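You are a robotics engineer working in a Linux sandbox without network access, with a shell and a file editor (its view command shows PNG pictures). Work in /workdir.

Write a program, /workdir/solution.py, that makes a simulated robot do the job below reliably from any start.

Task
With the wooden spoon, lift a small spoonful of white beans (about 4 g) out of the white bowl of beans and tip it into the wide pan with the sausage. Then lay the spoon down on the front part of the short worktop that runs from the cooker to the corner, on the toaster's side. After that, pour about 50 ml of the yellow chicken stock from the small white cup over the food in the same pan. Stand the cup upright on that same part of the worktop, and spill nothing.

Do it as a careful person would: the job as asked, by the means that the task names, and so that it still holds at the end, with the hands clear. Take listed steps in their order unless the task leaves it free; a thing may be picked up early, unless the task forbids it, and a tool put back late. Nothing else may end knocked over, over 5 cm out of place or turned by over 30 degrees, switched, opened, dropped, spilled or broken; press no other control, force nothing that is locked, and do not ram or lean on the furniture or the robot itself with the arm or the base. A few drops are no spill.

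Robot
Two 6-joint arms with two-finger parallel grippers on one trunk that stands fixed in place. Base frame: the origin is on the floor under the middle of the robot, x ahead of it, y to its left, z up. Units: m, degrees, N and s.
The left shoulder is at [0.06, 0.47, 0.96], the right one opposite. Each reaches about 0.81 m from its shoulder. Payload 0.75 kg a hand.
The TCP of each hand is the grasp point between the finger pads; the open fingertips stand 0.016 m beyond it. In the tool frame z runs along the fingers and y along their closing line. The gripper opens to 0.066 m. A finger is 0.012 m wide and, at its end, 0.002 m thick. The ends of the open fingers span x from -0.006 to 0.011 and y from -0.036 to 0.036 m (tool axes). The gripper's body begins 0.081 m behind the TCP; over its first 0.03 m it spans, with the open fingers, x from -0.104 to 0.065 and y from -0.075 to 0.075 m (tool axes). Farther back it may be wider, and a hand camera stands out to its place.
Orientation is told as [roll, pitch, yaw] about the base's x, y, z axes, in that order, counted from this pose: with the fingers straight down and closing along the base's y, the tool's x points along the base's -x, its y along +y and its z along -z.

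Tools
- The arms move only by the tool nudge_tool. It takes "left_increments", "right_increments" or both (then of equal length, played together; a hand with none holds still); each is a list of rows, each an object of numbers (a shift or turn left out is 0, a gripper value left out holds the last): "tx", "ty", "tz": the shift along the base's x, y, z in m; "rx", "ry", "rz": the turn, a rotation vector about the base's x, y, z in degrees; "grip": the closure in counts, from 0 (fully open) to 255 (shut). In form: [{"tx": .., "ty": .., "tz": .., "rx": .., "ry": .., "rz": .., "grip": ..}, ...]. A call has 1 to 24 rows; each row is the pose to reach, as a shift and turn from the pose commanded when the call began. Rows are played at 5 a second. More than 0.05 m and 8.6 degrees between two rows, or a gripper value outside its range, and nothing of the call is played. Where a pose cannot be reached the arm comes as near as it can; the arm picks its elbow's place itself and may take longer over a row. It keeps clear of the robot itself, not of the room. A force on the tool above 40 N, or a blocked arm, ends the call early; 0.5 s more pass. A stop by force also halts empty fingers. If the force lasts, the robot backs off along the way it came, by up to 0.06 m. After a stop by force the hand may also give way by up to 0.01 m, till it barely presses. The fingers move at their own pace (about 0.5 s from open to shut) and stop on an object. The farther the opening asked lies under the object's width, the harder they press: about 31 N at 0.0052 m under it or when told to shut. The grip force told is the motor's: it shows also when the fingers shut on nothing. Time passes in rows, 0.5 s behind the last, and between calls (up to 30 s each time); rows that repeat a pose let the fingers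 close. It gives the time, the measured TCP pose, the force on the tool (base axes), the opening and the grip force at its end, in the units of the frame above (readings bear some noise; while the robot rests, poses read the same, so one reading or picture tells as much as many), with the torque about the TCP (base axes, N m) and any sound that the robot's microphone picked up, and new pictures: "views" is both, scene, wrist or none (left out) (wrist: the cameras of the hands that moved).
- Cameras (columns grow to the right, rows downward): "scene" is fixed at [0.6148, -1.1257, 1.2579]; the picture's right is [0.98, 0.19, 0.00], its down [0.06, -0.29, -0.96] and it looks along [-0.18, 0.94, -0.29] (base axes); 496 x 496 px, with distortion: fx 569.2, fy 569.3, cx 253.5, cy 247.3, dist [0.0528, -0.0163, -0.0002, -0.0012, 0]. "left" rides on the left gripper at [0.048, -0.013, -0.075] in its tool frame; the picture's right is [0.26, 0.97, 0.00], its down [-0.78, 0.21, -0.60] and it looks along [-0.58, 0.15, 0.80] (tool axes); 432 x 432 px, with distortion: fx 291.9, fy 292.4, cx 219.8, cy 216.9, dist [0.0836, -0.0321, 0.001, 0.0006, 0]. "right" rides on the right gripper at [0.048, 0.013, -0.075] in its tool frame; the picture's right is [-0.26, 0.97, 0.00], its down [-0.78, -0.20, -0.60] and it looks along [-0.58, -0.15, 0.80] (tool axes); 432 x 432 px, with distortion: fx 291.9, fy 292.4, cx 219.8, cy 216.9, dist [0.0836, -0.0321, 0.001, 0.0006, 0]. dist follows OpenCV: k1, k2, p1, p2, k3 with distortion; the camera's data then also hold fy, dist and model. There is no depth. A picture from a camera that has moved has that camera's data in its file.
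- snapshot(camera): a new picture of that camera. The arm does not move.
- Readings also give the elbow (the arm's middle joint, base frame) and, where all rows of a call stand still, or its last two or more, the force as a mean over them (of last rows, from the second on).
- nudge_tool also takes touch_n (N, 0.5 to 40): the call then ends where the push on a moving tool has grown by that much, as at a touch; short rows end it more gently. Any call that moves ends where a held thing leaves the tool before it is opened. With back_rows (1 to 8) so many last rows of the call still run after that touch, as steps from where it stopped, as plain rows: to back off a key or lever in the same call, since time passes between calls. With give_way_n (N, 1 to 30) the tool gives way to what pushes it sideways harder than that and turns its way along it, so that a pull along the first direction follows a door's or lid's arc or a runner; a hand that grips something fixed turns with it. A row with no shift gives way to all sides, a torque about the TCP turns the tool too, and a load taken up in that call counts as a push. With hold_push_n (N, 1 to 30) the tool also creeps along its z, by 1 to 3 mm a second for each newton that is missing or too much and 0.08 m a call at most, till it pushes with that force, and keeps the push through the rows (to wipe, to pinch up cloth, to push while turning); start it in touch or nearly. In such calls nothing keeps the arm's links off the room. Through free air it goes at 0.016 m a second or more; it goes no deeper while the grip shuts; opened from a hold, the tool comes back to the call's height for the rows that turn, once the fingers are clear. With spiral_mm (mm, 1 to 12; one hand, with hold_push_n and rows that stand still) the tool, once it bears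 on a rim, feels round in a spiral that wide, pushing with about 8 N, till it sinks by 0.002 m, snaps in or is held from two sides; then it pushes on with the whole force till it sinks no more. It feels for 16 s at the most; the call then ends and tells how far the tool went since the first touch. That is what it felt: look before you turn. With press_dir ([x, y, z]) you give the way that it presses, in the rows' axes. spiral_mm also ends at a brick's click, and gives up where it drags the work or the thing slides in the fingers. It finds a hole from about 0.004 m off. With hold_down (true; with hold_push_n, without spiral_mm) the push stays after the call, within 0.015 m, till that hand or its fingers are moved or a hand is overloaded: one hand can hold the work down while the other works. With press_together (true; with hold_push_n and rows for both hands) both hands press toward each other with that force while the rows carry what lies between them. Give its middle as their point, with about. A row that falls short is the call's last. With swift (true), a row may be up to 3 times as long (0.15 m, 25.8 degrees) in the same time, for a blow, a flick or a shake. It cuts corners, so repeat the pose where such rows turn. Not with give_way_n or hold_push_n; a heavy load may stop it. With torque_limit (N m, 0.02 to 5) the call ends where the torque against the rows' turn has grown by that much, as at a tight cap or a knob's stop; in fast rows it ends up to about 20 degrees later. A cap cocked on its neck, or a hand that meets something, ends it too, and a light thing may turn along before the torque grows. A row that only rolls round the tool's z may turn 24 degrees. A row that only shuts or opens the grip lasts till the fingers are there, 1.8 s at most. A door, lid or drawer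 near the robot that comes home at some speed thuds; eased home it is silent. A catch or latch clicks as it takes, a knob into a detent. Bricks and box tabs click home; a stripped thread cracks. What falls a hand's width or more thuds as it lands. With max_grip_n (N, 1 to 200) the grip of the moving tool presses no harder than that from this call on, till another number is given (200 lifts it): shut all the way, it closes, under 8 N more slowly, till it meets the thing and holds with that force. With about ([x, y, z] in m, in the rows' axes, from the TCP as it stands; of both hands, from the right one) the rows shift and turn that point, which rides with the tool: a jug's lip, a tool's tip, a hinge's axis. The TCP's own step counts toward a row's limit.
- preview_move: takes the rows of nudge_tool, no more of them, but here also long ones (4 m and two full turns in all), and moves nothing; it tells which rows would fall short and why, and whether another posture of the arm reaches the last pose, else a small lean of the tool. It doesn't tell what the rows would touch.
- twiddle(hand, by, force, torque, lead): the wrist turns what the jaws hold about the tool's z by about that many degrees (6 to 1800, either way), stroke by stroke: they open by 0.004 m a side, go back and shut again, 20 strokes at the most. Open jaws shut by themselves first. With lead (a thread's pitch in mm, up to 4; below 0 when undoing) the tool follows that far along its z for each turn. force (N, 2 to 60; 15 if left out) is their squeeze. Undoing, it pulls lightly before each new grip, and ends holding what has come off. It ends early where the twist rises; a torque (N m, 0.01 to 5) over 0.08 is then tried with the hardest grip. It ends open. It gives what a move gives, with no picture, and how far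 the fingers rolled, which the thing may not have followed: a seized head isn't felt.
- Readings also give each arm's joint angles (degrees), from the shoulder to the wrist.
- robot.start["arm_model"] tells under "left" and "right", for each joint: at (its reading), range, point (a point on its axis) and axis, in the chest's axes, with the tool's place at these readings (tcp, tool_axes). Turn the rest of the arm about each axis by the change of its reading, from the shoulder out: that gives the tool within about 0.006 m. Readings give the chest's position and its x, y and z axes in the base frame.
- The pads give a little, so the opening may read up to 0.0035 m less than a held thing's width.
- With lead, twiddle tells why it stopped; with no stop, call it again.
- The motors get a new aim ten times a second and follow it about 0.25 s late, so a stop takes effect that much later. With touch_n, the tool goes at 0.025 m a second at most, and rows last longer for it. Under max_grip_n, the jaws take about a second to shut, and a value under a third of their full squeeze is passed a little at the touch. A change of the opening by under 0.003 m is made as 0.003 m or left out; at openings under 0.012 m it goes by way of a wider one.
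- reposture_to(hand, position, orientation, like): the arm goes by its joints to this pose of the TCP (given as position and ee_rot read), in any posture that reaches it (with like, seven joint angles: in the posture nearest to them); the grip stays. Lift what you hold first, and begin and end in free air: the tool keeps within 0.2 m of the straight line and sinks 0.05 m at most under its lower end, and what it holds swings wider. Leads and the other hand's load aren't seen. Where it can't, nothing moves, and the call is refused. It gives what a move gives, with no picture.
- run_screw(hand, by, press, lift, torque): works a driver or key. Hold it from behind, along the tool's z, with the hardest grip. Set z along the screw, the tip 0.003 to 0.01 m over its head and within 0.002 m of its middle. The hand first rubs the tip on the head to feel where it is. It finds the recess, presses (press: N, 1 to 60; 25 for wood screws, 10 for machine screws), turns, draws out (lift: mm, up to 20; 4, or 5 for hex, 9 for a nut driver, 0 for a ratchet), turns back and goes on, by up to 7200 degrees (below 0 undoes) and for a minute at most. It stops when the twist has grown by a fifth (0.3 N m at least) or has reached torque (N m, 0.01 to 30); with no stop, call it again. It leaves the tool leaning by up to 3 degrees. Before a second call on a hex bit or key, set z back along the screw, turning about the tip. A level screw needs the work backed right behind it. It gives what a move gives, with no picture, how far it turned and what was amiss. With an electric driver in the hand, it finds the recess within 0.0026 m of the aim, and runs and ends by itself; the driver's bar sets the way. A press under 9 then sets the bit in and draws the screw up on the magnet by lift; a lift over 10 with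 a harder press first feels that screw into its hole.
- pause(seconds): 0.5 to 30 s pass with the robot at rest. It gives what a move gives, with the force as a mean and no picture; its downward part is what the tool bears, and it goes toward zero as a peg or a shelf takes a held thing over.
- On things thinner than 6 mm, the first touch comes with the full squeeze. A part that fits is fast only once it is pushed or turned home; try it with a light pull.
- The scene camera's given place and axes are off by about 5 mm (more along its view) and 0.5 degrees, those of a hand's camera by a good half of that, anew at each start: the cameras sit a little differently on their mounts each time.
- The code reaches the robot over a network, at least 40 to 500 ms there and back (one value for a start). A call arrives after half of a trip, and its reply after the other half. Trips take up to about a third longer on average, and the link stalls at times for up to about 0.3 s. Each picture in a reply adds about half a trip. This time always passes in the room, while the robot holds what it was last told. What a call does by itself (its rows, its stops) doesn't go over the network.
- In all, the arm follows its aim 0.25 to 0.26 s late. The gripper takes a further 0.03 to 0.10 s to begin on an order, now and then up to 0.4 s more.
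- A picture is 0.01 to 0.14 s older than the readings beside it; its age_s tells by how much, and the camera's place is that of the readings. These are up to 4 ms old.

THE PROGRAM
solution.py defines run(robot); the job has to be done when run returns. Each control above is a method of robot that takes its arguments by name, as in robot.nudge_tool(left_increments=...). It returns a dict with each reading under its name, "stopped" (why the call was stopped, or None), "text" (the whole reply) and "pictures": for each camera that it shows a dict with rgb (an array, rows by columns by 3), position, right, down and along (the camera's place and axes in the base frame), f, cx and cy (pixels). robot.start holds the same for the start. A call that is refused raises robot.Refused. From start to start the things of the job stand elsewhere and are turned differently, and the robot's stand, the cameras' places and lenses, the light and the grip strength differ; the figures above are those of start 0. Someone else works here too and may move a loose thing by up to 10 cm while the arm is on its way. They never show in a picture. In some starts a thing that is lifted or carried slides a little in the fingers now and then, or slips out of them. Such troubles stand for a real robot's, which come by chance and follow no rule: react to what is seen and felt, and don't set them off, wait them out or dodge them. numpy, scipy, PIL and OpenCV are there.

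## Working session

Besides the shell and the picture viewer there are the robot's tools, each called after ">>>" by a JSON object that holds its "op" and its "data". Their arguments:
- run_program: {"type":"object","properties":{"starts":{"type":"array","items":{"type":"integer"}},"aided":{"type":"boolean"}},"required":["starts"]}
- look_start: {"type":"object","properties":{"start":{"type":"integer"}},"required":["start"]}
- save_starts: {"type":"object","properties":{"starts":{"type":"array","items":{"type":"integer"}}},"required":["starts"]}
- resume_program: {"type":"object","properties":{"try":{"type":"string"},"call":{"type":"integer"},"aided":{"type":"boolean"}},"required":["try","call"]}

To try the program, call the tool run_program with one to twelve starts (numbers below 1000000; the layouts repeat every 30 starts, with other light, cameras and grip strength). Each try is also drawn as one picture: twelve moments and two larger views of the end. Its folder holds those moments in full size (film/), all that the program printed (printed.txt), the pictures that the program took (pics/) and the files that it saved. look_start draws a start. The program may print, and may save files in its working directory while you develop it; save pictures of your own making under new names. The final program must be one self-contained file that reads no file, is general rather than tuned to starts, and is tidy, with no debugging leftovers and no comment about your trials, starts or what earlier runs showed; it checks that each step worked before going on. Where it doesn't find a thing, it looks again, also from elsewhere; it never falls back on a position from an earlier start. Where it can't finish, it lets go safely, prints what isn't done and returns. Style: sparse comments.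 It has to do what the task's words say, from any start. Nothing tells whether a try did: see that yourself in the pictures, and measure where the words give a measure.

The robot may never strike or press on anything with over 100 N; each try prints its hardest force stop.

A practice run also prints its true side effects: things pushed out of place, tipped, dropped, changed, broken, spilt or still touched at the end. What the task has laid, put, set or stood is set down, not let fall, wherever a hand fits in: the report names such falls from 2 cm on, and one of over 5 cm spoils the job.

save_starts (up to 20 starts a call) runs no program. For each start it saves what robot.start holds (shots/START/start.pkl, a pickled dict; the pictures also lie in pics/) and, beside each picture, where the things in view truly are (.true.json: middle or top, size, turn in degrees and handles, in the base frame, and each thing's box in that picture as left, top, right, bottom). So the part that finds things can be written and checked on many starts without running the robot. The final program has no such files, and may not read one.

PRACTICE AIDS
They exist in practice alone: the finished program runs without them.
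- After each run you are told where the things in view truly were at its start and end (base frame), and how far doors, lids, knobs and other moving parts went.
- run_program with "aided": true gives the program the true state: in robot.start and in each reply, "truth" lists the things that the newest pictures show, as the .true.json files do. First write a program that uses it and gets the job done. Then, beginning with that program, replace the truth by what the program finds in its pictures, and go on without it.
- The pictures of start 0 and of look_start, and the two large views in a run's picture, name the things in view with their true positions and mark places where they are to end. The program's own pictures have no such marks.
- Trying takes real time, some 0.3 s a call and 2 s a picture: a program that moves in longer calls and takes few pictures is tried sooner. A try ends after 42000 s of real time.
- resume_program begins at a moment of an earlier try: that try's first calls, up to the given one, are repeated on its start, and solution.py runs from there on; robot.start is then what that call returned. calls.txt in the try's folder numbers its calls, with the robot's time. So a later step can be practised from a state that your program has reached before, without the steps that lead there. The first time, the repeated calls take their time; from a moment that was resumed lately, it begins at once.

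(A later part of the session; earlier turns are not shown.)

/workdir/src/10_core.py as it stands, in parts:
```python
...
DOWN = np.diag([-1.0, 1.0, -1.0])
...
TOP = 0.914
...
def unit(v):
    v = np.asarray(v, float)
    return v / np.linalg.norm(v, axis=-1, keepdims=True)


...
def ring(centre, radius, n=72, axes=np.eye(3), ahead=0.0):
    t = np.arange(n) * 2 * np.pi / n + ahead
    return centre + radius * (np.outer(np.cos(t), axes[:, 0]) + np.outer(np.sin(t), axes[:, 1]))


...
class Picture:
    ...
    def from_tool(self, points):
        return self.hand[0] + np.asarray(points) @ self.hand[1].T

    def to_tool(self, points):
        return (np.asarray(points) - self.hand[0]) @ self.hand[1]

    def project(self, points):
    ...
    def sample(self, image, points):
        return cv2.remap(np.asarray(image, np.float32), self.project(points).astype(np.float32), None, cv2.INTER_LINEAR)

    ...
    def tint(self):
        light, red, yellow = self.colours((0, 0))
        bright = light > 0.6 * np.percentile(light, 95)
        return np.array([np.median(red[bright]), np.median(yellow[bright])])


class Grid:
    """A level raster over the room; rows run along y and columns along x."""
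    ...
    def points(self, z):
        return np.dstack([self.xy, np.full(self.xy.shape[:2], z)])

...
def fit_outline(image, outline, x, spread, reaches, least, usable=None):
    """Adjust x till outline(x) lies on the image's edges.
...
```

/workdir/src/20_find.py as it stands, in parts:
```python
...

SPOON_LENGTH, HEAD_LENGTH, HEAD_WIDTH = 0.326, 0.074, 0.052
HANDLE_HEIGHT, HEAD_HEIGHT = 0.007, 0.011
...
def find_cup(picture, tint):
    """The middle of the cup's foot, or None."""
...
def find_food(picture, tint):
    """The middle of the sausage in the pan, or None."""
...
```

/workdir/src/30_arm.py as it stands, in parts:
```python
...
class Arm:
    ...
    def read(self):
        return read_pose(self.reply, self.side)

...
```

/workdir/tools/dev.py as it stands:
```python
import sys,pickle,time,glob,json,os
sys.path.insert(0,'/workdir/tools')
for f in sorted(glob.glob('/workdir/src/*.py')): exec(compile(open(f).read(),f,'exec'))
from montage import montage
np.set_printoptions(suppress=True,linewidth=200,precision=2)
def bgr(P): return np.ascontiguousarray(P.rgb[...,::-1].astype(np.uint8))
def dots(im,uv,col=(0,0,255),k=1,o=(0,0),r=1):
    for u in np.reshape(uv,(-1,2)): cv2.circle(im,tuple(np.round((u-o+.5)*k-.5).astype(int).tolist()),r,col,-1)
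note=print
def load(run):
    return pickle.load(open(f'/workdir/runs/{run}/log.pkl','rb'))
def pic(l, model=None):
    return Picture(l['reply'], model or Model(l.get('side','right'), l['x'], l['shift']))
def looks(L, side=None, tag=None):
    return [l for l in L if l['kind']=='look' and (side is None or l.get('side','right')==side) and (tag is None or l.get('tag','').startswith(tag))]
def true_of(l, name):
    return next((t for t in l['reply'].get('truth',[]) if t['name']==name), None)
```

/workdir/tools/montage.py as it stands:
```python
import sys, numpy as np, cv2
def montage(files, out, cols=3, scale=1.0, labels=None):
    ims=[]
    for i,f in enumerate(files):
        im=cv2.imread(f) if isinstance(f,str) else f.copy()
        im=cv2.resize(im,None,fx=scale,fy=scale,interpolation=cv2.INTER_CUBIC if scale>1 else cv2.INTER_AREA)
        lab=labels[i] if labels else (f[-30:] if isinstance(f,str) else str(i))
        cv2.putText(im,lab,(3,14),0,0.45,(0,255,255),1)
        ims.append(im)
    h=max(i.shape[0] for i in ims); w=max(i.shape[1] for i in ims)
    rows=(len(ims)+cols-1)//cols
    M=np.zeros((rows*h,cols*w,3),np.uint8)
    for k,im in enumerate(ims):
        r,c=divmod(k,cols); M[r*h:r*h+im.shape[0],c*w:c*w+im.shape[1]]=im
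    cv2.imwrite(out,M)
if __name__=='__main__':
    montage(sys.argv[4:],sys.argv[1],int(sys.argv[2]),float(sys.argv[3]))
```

View /workdir/view/a.png

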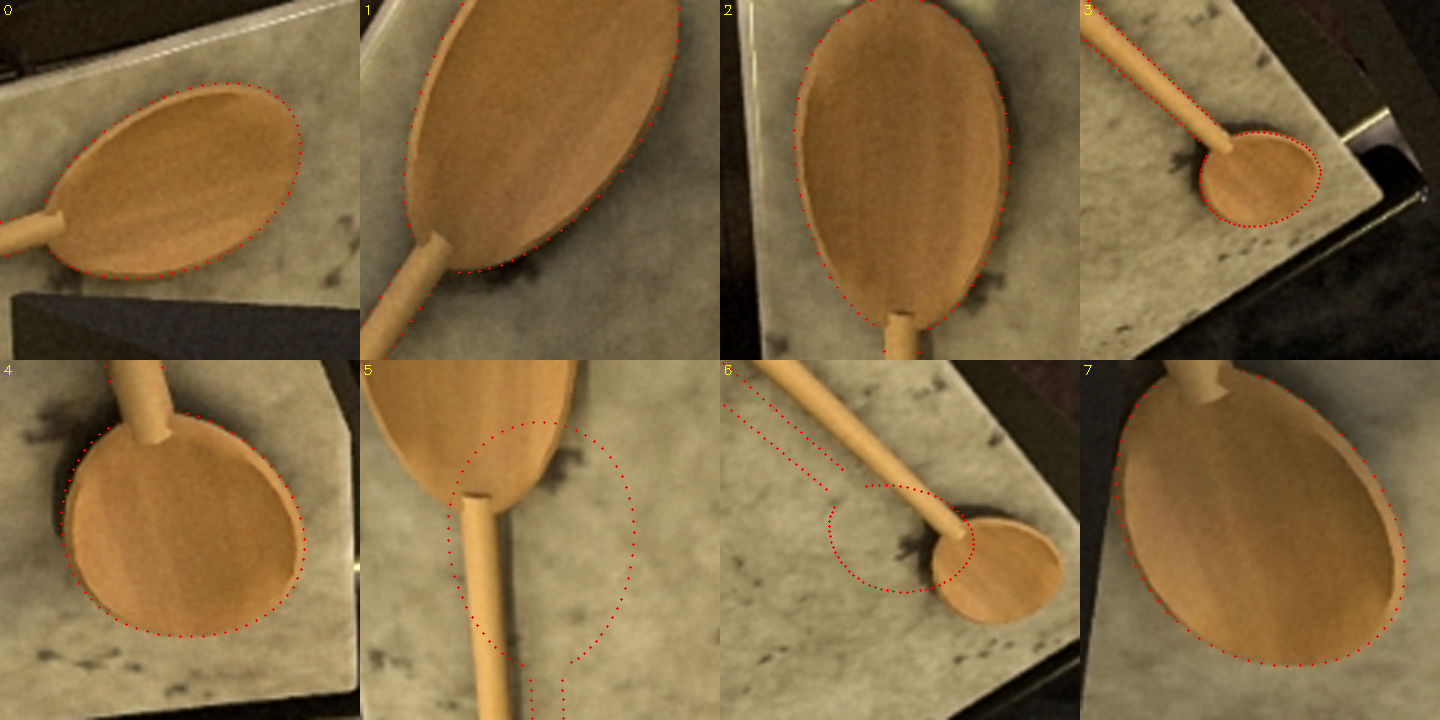

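```bash
cd /workdir
cat > src/22_held.py <<'E'


# ---------------------------------------------------------------- the spoon in the hand

PAD = 0.004
HANDLE_SHAPE = (-0.29, -0.23, -0.17, -0.12, -0.08, -0.04), (0.005, 0.0056, 0.006, 0.0055, 0.005, 0.0046)


def head_rim(t):
    """Points on the rim of the spoon's head, in the spoon's frame."""
    return np.stack([HEAD_LENGTH / 2 * np.cos(t), HEAD_WIDTH / 2 * np.sin(t) * (1 + 0.115 * np.cos(t)), 0 * t + 0.0035], -1)


def seat_pose(seat):
    """The spoon's pose in the tool frame, from its lever, its place on the pads, and its lean, yaw and roll."""
    seat = np.asarray(seat, float)
    R = DOWN @ Rotation.from_euler('YZX', seat[..., 3:], degrees=True).as_matrix()
    return np.stack([0 * seat[..., 0] + PAD, seat[..., 1], seat[..., 2]], -1) + R[..., 0] * seat[..., :1], R


def held_outline(picture, seats):
    """For each seat: pixels on the spoon's edge, pixels just ahead of them, and which the fingers leave in view."""
    origin, R = seat_pose(seats)
    eye = np.einsum('ni,nij->nj', picture.to_tool(picture.eye) - origin, R)
    along = np.linspace(0.06, -0.06, 40) - seats[:, :1]
    side = unit(np.cross(eye, X))[:, None] * np.interp(along, *HANDLE_SHAPE)[..., None]
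    t = np.radians(np.linspace(-150, 150, 50))
    axis, rims = along[..., None] * X, [np.broadcast_to(head_rim(t + d), (len(seats), 50, 3)) for d in (0, -0.01)]
    on = np.concatenate([axis + side, axis - side, rims[0]], 1)
    ahead = np.concatenate([axis + side - 1e-4 * X, axis - side + 1e-4 * X, rims[1]], 1)
    on, ahead = (np.einsum('nij,nkj->nki', R, points) + origin[:, None] for points in (on, ahead))
    eye = picture.to_tool(picture.eye)
    past = eye + (on - eye) * ((eye[0] - 0.014) / np.maximum(eye[0] - on[..., :1], 1e-3))
    gap = picture.width / 2 + 0.125 * (0.016 - past[..., 2])
    seen = (on[..., 0] > 0.016) | ((on[..., 0] < -0.014) & (past[..., 1] < gap - 0.0008))
    return picture.project(picture.from_tool(on)), picture.project(picture.from_tool(ahead)), seen


def fit_seat(picture, tint, guess):
    """How the spoon sits in the fingers, and the share of its outline that was seen."""
    r, g, _ = np.moveaxis(cv2.GaussianBlur(picture.rgb, (0, 0), 0.8), 2, 0)
    image = (r - np.exp(tint[0]) * g) / (cv2.GaussianBlur(g, (0, 0), 6) + 25)
    depth = 0.010 - (0.0092 - picture.width) / 0.26
    seat = np.r_[guess[0], 0, depth, guess[3:]]
    for spans in ((0.012, 0, 0.003, 14, 4, 0), (0.004, 0.0006, 0.002, 2.5, 1.5, 0)):
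        counts = (5, 1, 3, 15, 7, 1) if spans[1] == 0 else (5, 3, 3, 5, 5, 1)
        seats = seat + np.stack(np.meshgrid(*map(np.linspace, np.negative(spans), spans, counts)), -1).reshape(-1, 6)
        on, ahead, seen = held_outline(picture, seats)
        way = unit(ahead - on + 1e-9)
        inward = (2 if spans[1] else 4) * np.stack([way[..., 1], -way[..., 0]], -1)
        inside, outside = (cv2.remap(image, (on + s * inward).astype(np.float32), None, cv2.INTER_LINEAR,
                                     borderMode=cv2.BORDER_REPLICATE) for s in (1, -1))
        seat = seats[(np.clip(inside - outside, -0.1, 0.12) * seen).sum(1).argmax()]
    seen = held_outline(picture, seat[None])[2][0]
    seat, good = fit_outline(image, lambda v: [part[0, seen] for part in held_outline(picture, v[None])[:2]], seat,
                             np.array([0.004, 0.0004, 0.001, 3, 2, 2]), (4, 3), 0.012)
    return seat, good.mean()
E
sed -i 's/SPOON_LENGTH, HEAD_LENGTH, HEAD_WIDTH = 0.326, 0.074, 0.052/SPOON_LENGTH, HEAD_LENGTH, HEAD_WIDTH = 0.326, 0.075, 0.0516/' src/20_find.py
cat > view/t8.py <<'E'
exec(open('/workdir/tools/dev.py').read())
ims=[];labs=[]
for run,lean,sel in (('009_start2',0,slice(12,24,2)),('010_start2',20,slice(17,27,2)),('010_start3',20,slice(17,27,2)),('010_start4',20,slice(18,24,2))):
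    L=load(run); ls=looks(L,'right'); tint=pic(ls[0]).tint()
    seat=np.array([.108,0,0,lean,0,0.])
    for l in ls[sel]:
        P=pic(l); t0=time.time(); seat,q=fit_seat(P,tint,seat); t=true_of(l,'wooden spoon')
        o,R=seat_pose(seat); o=P.from_tool(o); R=P.hand[1]@R
        c=o+R@[-0.1255,0,-0.001]
        print(run,l.get('tag'),(seat*[1e3,1e3,1e3,1,1,1]).round(1),f'{q:.2f} tilt {np.degrees(np.arccos(R[2,2])):.1f}',t['tilt'],'dc',((c-t['centre'])*1000).round(1),f'{time.time()-t0:.1f}')
        im=bgr(P); on,_,seen=held_outline(P,seat[None]); dots(im,on[0][seen[0]],(0,255,0)); dots(im,on[0][~seen[0]],(0,0,255),r=0); ims.append(im[:,90:330]); labs.append(run[-1]+f' {q:.2f}')
montage(ims[::2][:10] ,'view/a.png',5,1.2,labs[::2])
E
python3 view/t8.py
```

```text
009_start2 None [124.   -0.2  23.1   8.5  -5.4  -4.2] 0.21 tilt 9.9 1 dc [ -4.   22.9 -25.1] 0.2
009_start2 None [133.3  -0.4  -4.6  17.9  -2.4  -3.1] 0.46 tilt 18.3 1 dc [-2.7 32.6 -1.1] 0.2
009_start2 None [132.6  -0.9   1.9   4.4  -0.9  -3.6] 0.56 tilt 52.7 48 dc [ -1.6  19.2 -22.1] 0.1
009_start2 None [130.2  -0.5  -0.4  -1.5  -0.1  -1.9] 0.57 tilt 30.9 32 dc [ -1.6  24.5 -14.1] 0.1
009_start2 None [133.8  -0.5   2.    4.4  -0.8 -11.9] 0.60 tilt 18.5 10 dc [-1.2 31.7 -8.9] 0.2
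009_start2 None [151.3  -1.    1.6   7.   -1.5 -10.6] 0.62 tilt 12.1 2 dc [-0.  50.4 -7.2] 0.2
010_start2 shallow [116.9   0.4  13.9  13.4  -1.4  -1.3] 0.55 tilt 13.5 0 dc [-5.1  6.  -3.5] 0.2
010_start2 empty [106.2   0.3  -7.2  23.9  -1.6  12.4] 0.70 tilt 13.1 1 dc [-3.9 -3.1  1.7] 0.2
010_start2 station [122.2   0.3  -0.1  30.2  -1.3  16.5] 0.53 tilt 18.4 0 dc [-3.7 10.8 -3.8] 0.2
010_start2 load [116.2  -0.5  -2.5  28.8  -2.5  23.6] 0.61 tilt 25.3 3 dc [-1.3  8.  -1.5] 0.2
010_start2 dumped [128.1  -0.7  -6.   37.7  -2.   20.4] 0.70 tilt 68.0 64 dc [ -1.4  10.2 -12.8] 0.2
010_start3 shallow [102.    0.3  10.7   2.9   0.   -3.5] 0.53 tilt 4.5 6 dc [-4.9  1.   0.5] 0.2
010_start3 empty [118.   -0.3  -9.8  10.4   0.5  -0.9] 0.49 tilt 9.4 6 dc [-6.1 10.9  0.2] 0.2
010_start3 station [114.6   0.2  -7.5  21.4  -0.4   8.5] 0.41 tilt 8.0 1 dc [19.1 11.7  2.1] 0.2
010_start3 load [102.1  -0.5  -7.   22.   -1.1  17.5] 0.64 tilt 17.6 1 dc [-9.9 -3.7 -0.7] 0.2
010_start3 dumped [ 95.8   0.1 -24.6  18.   -1.4  22.8] 0.58 tilt 50.3 46 dc [ -9.4 -15.3  -3.2] 0.2
010_start4 rim [110.1   0.1  24.8  17.9  -5.9   0.8] 0.18 tilt 2.7 1 dc [ -2.1  -5.6 -29.7] 0.2
010_start4 load [110.5  -1.7   0.3  22.2  -3.9  -5.3] 0.67 tilt 5.7 8 dc [ -1.3 -13.5  -3.7] 0.2
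010_start4 dumped [95.7 -1.1 -2.6 19.  -3.4 -6.4] 0.53 tilt 48.9 41 dc [ -1.9 -24.2  11.4] 0.2
```

View /workdir/view/a.png

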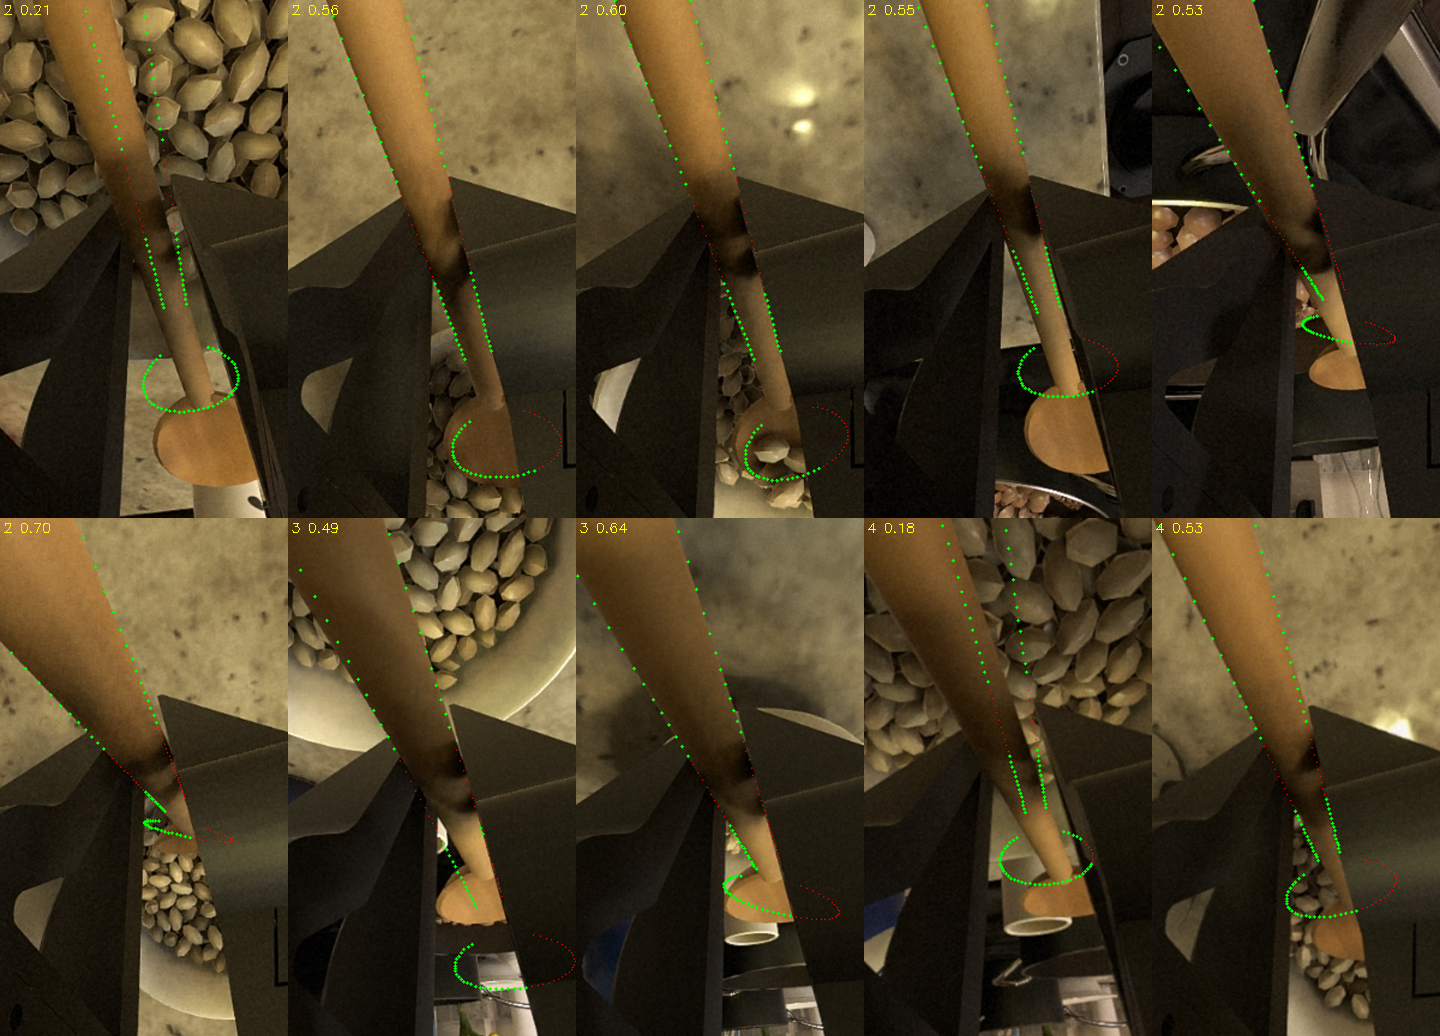

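```bash
cd /workdir && sed -i 's/for d in (0, -0.01)\]/for d in (0, 0.01)]/; s/seat = np.r_\[guess\[0\], 0, depth, guess\[3:\]\]/seat = np.r_[guess[0], 0, depth, guess[3], 0, 0]/' src/22_held.py && sed -i 's/        P=pic(l); t0/        if l["reply"]["right_width"]>0.012: continue\n        P=pic(l); t0/' view/t8.py && python3 view/t8.py
```

```text
009_start2 None [104.3   0.2  -5.    0.7  -0.2   1.9] 0.80 tilt 2.1 1 dc [-3.9  4.4  1.8] 0.2
009_start2 None [105.2  -0.   -2.6   0.7  -0.1   2.2] 0.76 tilt 48.8 48 dc [-2.8  4.8  1.8] 0.2
009_start2 None [107.6  -0.2  -1.7   2.7  -0.7  -7.4] 0.66 tilt 35.8 32 dc [-2.2  6.5 -0.3] 0.2
009_start2 None [104.    0.3  -3.2   0.4  -0.2   3. ] 0.72 tilt 11.3 10 dc [-2.7  3.6  2.3] 0.1
009_start2 None [105.6   0.   -3.6   1.3  -0.3  -0.4] 0.73 tilt 1.7 2 dc [-2.5  5.   1.8] 0.1
010_start2 shallow [109.7   1.    6.5  -0.   -0.3  17.3] 0.64 tilt 17.3 0 dc [-5.5 -1.2  1.9] 0.2
010_start2 empty [100.1  -0.4  -2.   13.9  -0.1  -2.3] 0.56 tilt 6.8 1 dc [-2.5 -7.2 -7.3] 0.1
010_start2 station [114.1   1.1  -7.4  21.3  -0.4   3. ] 0.65 tilt 2.8 0 dc [-9.3  1.7  2.5] 0.1
010_start2 load [115.4   0.8  -6.2  22.6  -0.2   2.9] 0.86 tilt 4.7 3 dc [-2.  6.  1.] 0.1
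010_start2 dumped [113.8   0.9  -9.2  34.5  -0.1   3.4] 0.75 tilt 63.8 64 dc [-2.5  5.6  2.9] 0.1
010_start3 shallow [83.6  1.1  4.8 -2.4  0.7 11.5] 0.69 tilt 11.7 6 dc [ -5.1 -17.3   3.4] 0.1
010_start3 empty [86.8 -0.1 -8.3 13.4  0.2 -4.9] 0.48 tilt 8.5 6 dc [ -6.2 -19.7  -4.3] 0.1
010_start3 station [ 87.3   1.  -10.1  20.4  -0.   -0.3] 0.59 tilt 1.2 1 dc [  5.3 -12.9   3.8] 0.1
010_start3 load [88.1  0.3 -9.2 20.1 -0.2  1.9] 0.79 tilt 2.0 1 dc [-10.3 -18.5   0.7] 0.1
010_start3 dumped [106.4   0.  -24.2  17.7  -1.1   5.7] 0.74 tilt 46.6 46 dc [ -8.8  -8.4 -11.4] 0.1
010_start4 load [109.5   0.7  -6.9  11.5  -0.3   1.5] 0.83 tilt 8.0 8 dc [ -2.9 -16.6   0.3] 0.1
010_start4 dumped [113.4   0.7  -5.6  12.1  -0.1   1.9] 0.77 tilt 41.3 41 dc [ -2.3 -12.   -0.2] 0.1
```

View /workdir/view/a.png

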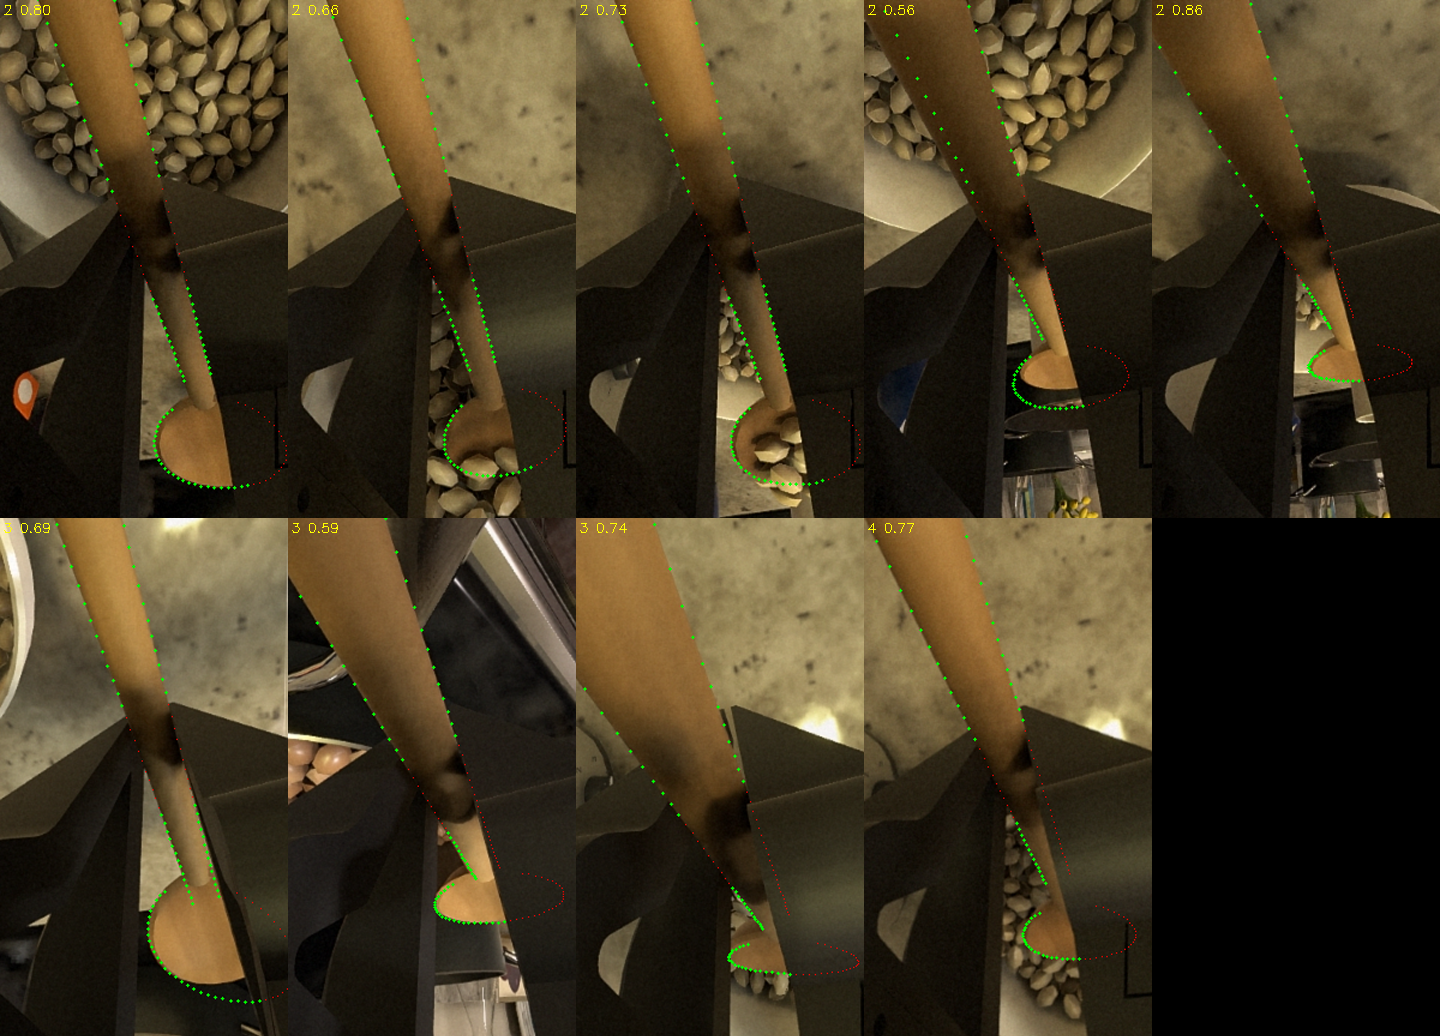

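```bash
cd /workdir && cat > tools/moved.py <<'E'
exec(open('/workdir/tools/dev.py').read())
for run in sys.argv[1:]:
    L=load(run); last={}
    for i,l in enumerate(L):
        for t in l['reply'].get('truth',[]):
            if 'centre' not in t: continue
            c=np.array(t['centre']); n=t['name']
            if n in last and np.linalg.norm(c-last[n][0])>0.012 and l['reply']['right_width']>0.018 and not (n=='small white cup' and l['reply']['right_width']<0.055) or (n in last and n in('bean bowl','saute pan') and np.linalg.norm(c-last[n][0])>0.012):
                print(run,n,'calls',last[n][1],i,'t',last[n][2],l['reply']['clock'],last[n][0],c,t['yaw'],'tcp',L[i-1]['reply']['right_position'],l['reply']['right_position'])
            last[n]=(c,i,l['reply'].get('clock'))
E
sed -i 's/precision=2/precision=3/' tools/dev.py; python3 tools/moved.py 010_start{2,3,4,7} 007_start{0,3,7,15,33} 009_start2
```

```text
010_start3 wooden spoon calls 31 32 t 40.1 41.4 [ 0.352 -0.352  0.92 ] [ 0.36  -0.371  0.92 ] 93.0 tcp [0.3444, -0.3355, 1.0681] [0.3454, -0.3332, 0.978]
010_start3 wooden spoon calls 32 33 t 41.4 41.4 [ 0.36  -0.371  0.92 ] [ 0.373 -0.403  0.92 ] 94.0 tcp [0.3454, -0.3332, 0.978] [0.3454, -0.3332, 0.978]
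010_start3 wooden spoon calls 33 34 t 41.4 43.0 [ 0.373 -0.403  0.92 ] [ 0.384 -0.431  0.92 ] 95.0 tcp [0.3454, -0.3332, 0.978] [0.3709, -0.3818, 0.9506]
007_start7 wooden spoon calls 13 14 t 19.2 20.5 [ 0.336 -0.402  0.92 ] [ 0.346 -0.42   0.92 ] 96.0 tcp [0.3318, -0.3861, 1.0662] [0.3311, -0.3848, 0.9757]
007_start7 wooden spoon calls 14 15 t 20.5 20.5 [ 0.346 -0.42   0.92 ] [ 0.365 -0.449  0.92 ] 98.0 tcp [0.3311, -0.3848, 0.9757] [0.3311, -0.3848, 0.9757]
```

```bash
cd /workdir
cat > view/t9.py <<'E'
exec(open('/workdir/tools/dev.py').read())
ims=[];labs=[]
for s in (2,3,7,4):
    L=load(f'010_start{s}'); tint=pic(L[0]|{'x':np.zeros(11),'shift':np.zeros(3)}).tint()
    for l in looks(L,'right','cup'):
        P=pic(l); c=find_cup(P,tint); 
        if c is None: continue
        o=np.clip(P.project(c+Z*.055).astype(int)-65,0,302)
        im=cv2.resize(bgr(P)[o[1]:o[1]+130,o[0]:o[0]+130],None,fx=3,fy=3,interpolation=cv2.INTER_CUBIC)
        for r,h,col in ((.0248,.072,(0,0,255)),(.022,.072,(0,255,0)),(.0215,.055,(255,0,0))): dots(im,P.project(ring(c+Z*h,r,36)),col,3,o)
        ims.append(im); labs.append(f'{s} {c[:2]}')
montage(ims[:12],'view/a.png',4,1,labs)
E
python3 view/t9.py
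```

```text
(no output)
```

View /workdir/view/a.png

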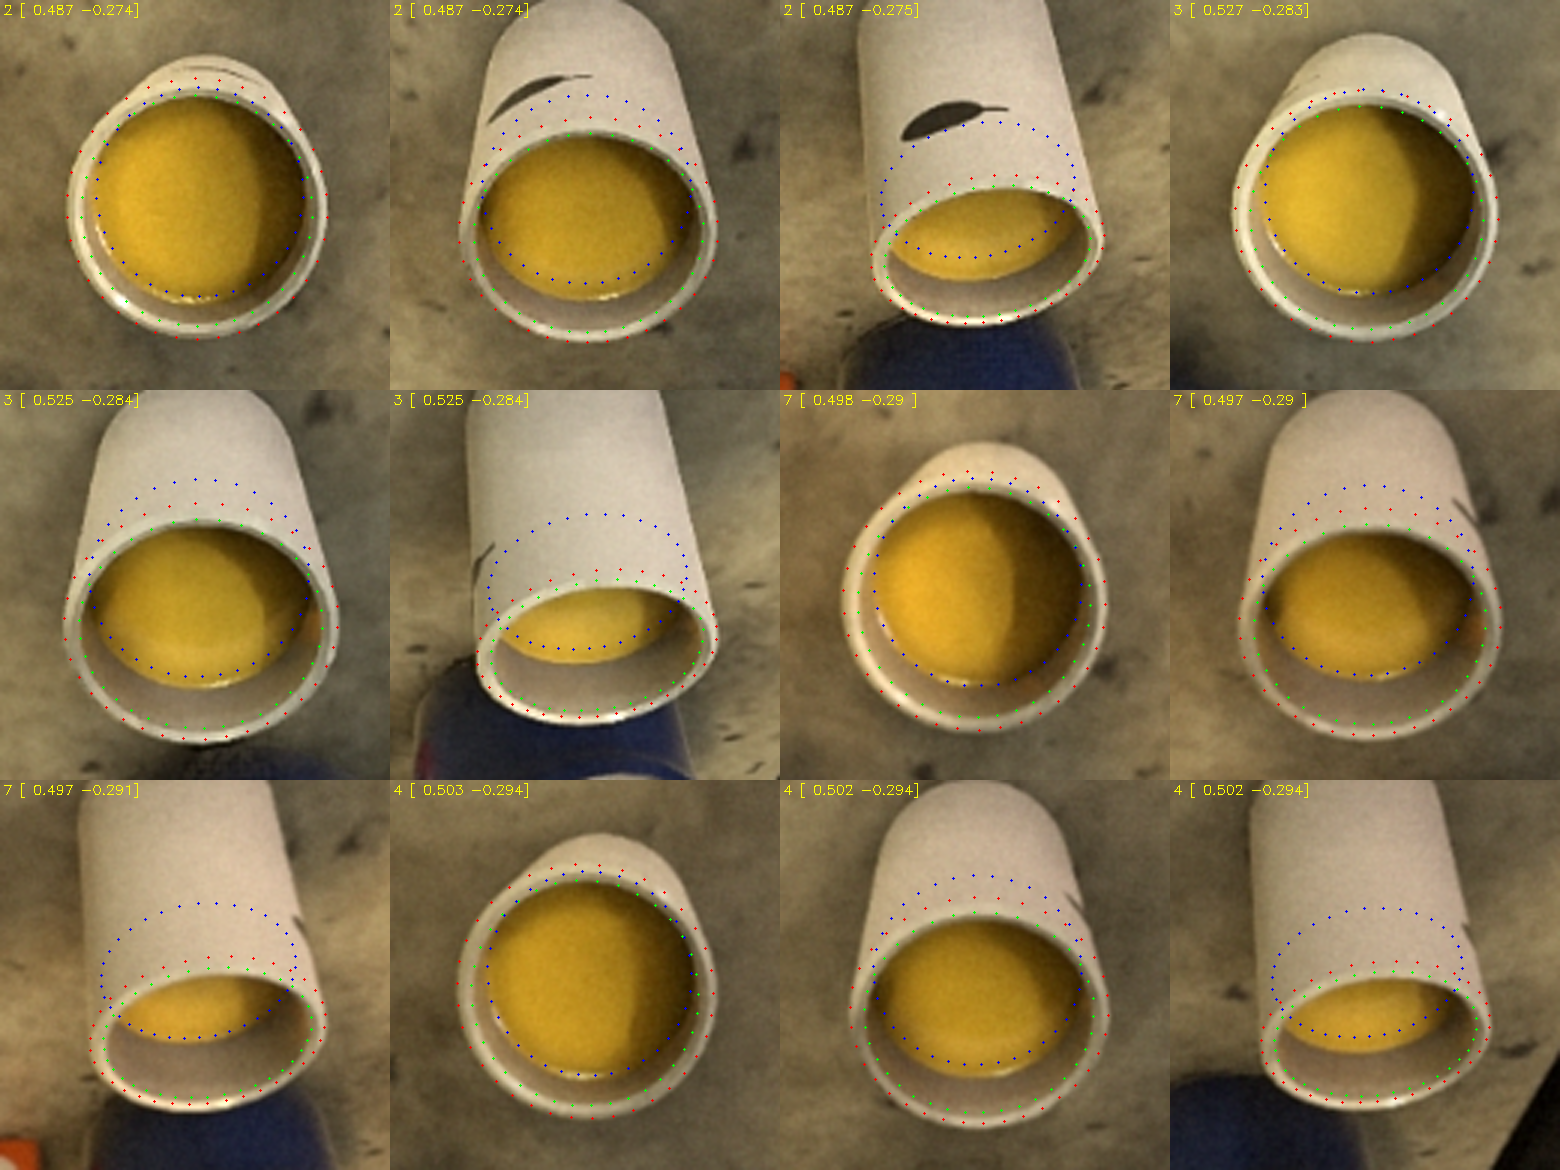

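```bash
cd /workdir && cat > view/t10.py <<'E'
exec(open('/workdir/tools/dev.py').read())
ims=[];labs=[]
G=Grid(0.2,0.75,-0.2,0.3,0.0014)
for s in (2,4):
    L=load(f'010_start{s}'); tint=pic(L[0]|{'x':np.zeros(11),'shift':np.zeros(3)}).tint()
    ls=looks(L,'right','pan')[1:]
    for l in ls:
        P=pic(l); print(s,find_food(P,tint),true_of(l,'saute pan'))
    for z in (0.94,0.99):
        A=[pic(l).sample(pic(l).rgb[...,::-1],G.points(z)) for l in ls]
        im=(np.clip(0.5*(A[0]+A[1])/255,0,1)**0.6*255).astype(np.uint8); ims.append(im); labs.append(f'{s} z{z}')
    ims.append(bgr(pic(looks(L,'left','back')[0]))); labs.append('left')
montage(ims,'view/a.png',3,1.2,labs)
E
python3 view/t10.py
```

```text
2 [0.503 0.102 0.944] {'name': 'saute pan', 'centre': [0.405, 0.054, 0.967], 'size': [0.62, 0.317, 0.098], 'yaw': -154.0, 'tilt': 0, 'foot_top_z': [0.918, 1.016], 'handles': [[0.221, -0.036, 1.006]]}
2 [0.495 0.097 0.944] {'name': 'saute pan', 'centre': [0.405, 0.054, 0.967], 'size': [0.62, 0.317, 0.098], 'yaw': -154.0, 'tilt': 0, 'foot_top_z': [0.918, 1.016], 'handles': [[0.221, -0.036, 1.006]]}
4 [ 0.428 -0.012  0.944] {'name': 'saute pan', 'centre': [0.316, -0.006, 0.967], 'size': [0.62, 0.317, 0.098], 'yaw': -171.0, 'tilt': 0, 'foot_top_z': [0.918, 1.016], 'handles': [[0.114, -0.039, 1.006]]}
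4 [0.424 0.001 0.944] {'name': 'saute pan', 'centre': [0.316, -0.006, 0.967], 'size': [0.62, 0.317, 0.098], 'yaw': -171.0, 'tilt': 0, 'foot_top_z': [0.918, 1.016], 'handles': [[0.114, -0.039, 1.006]]}
```

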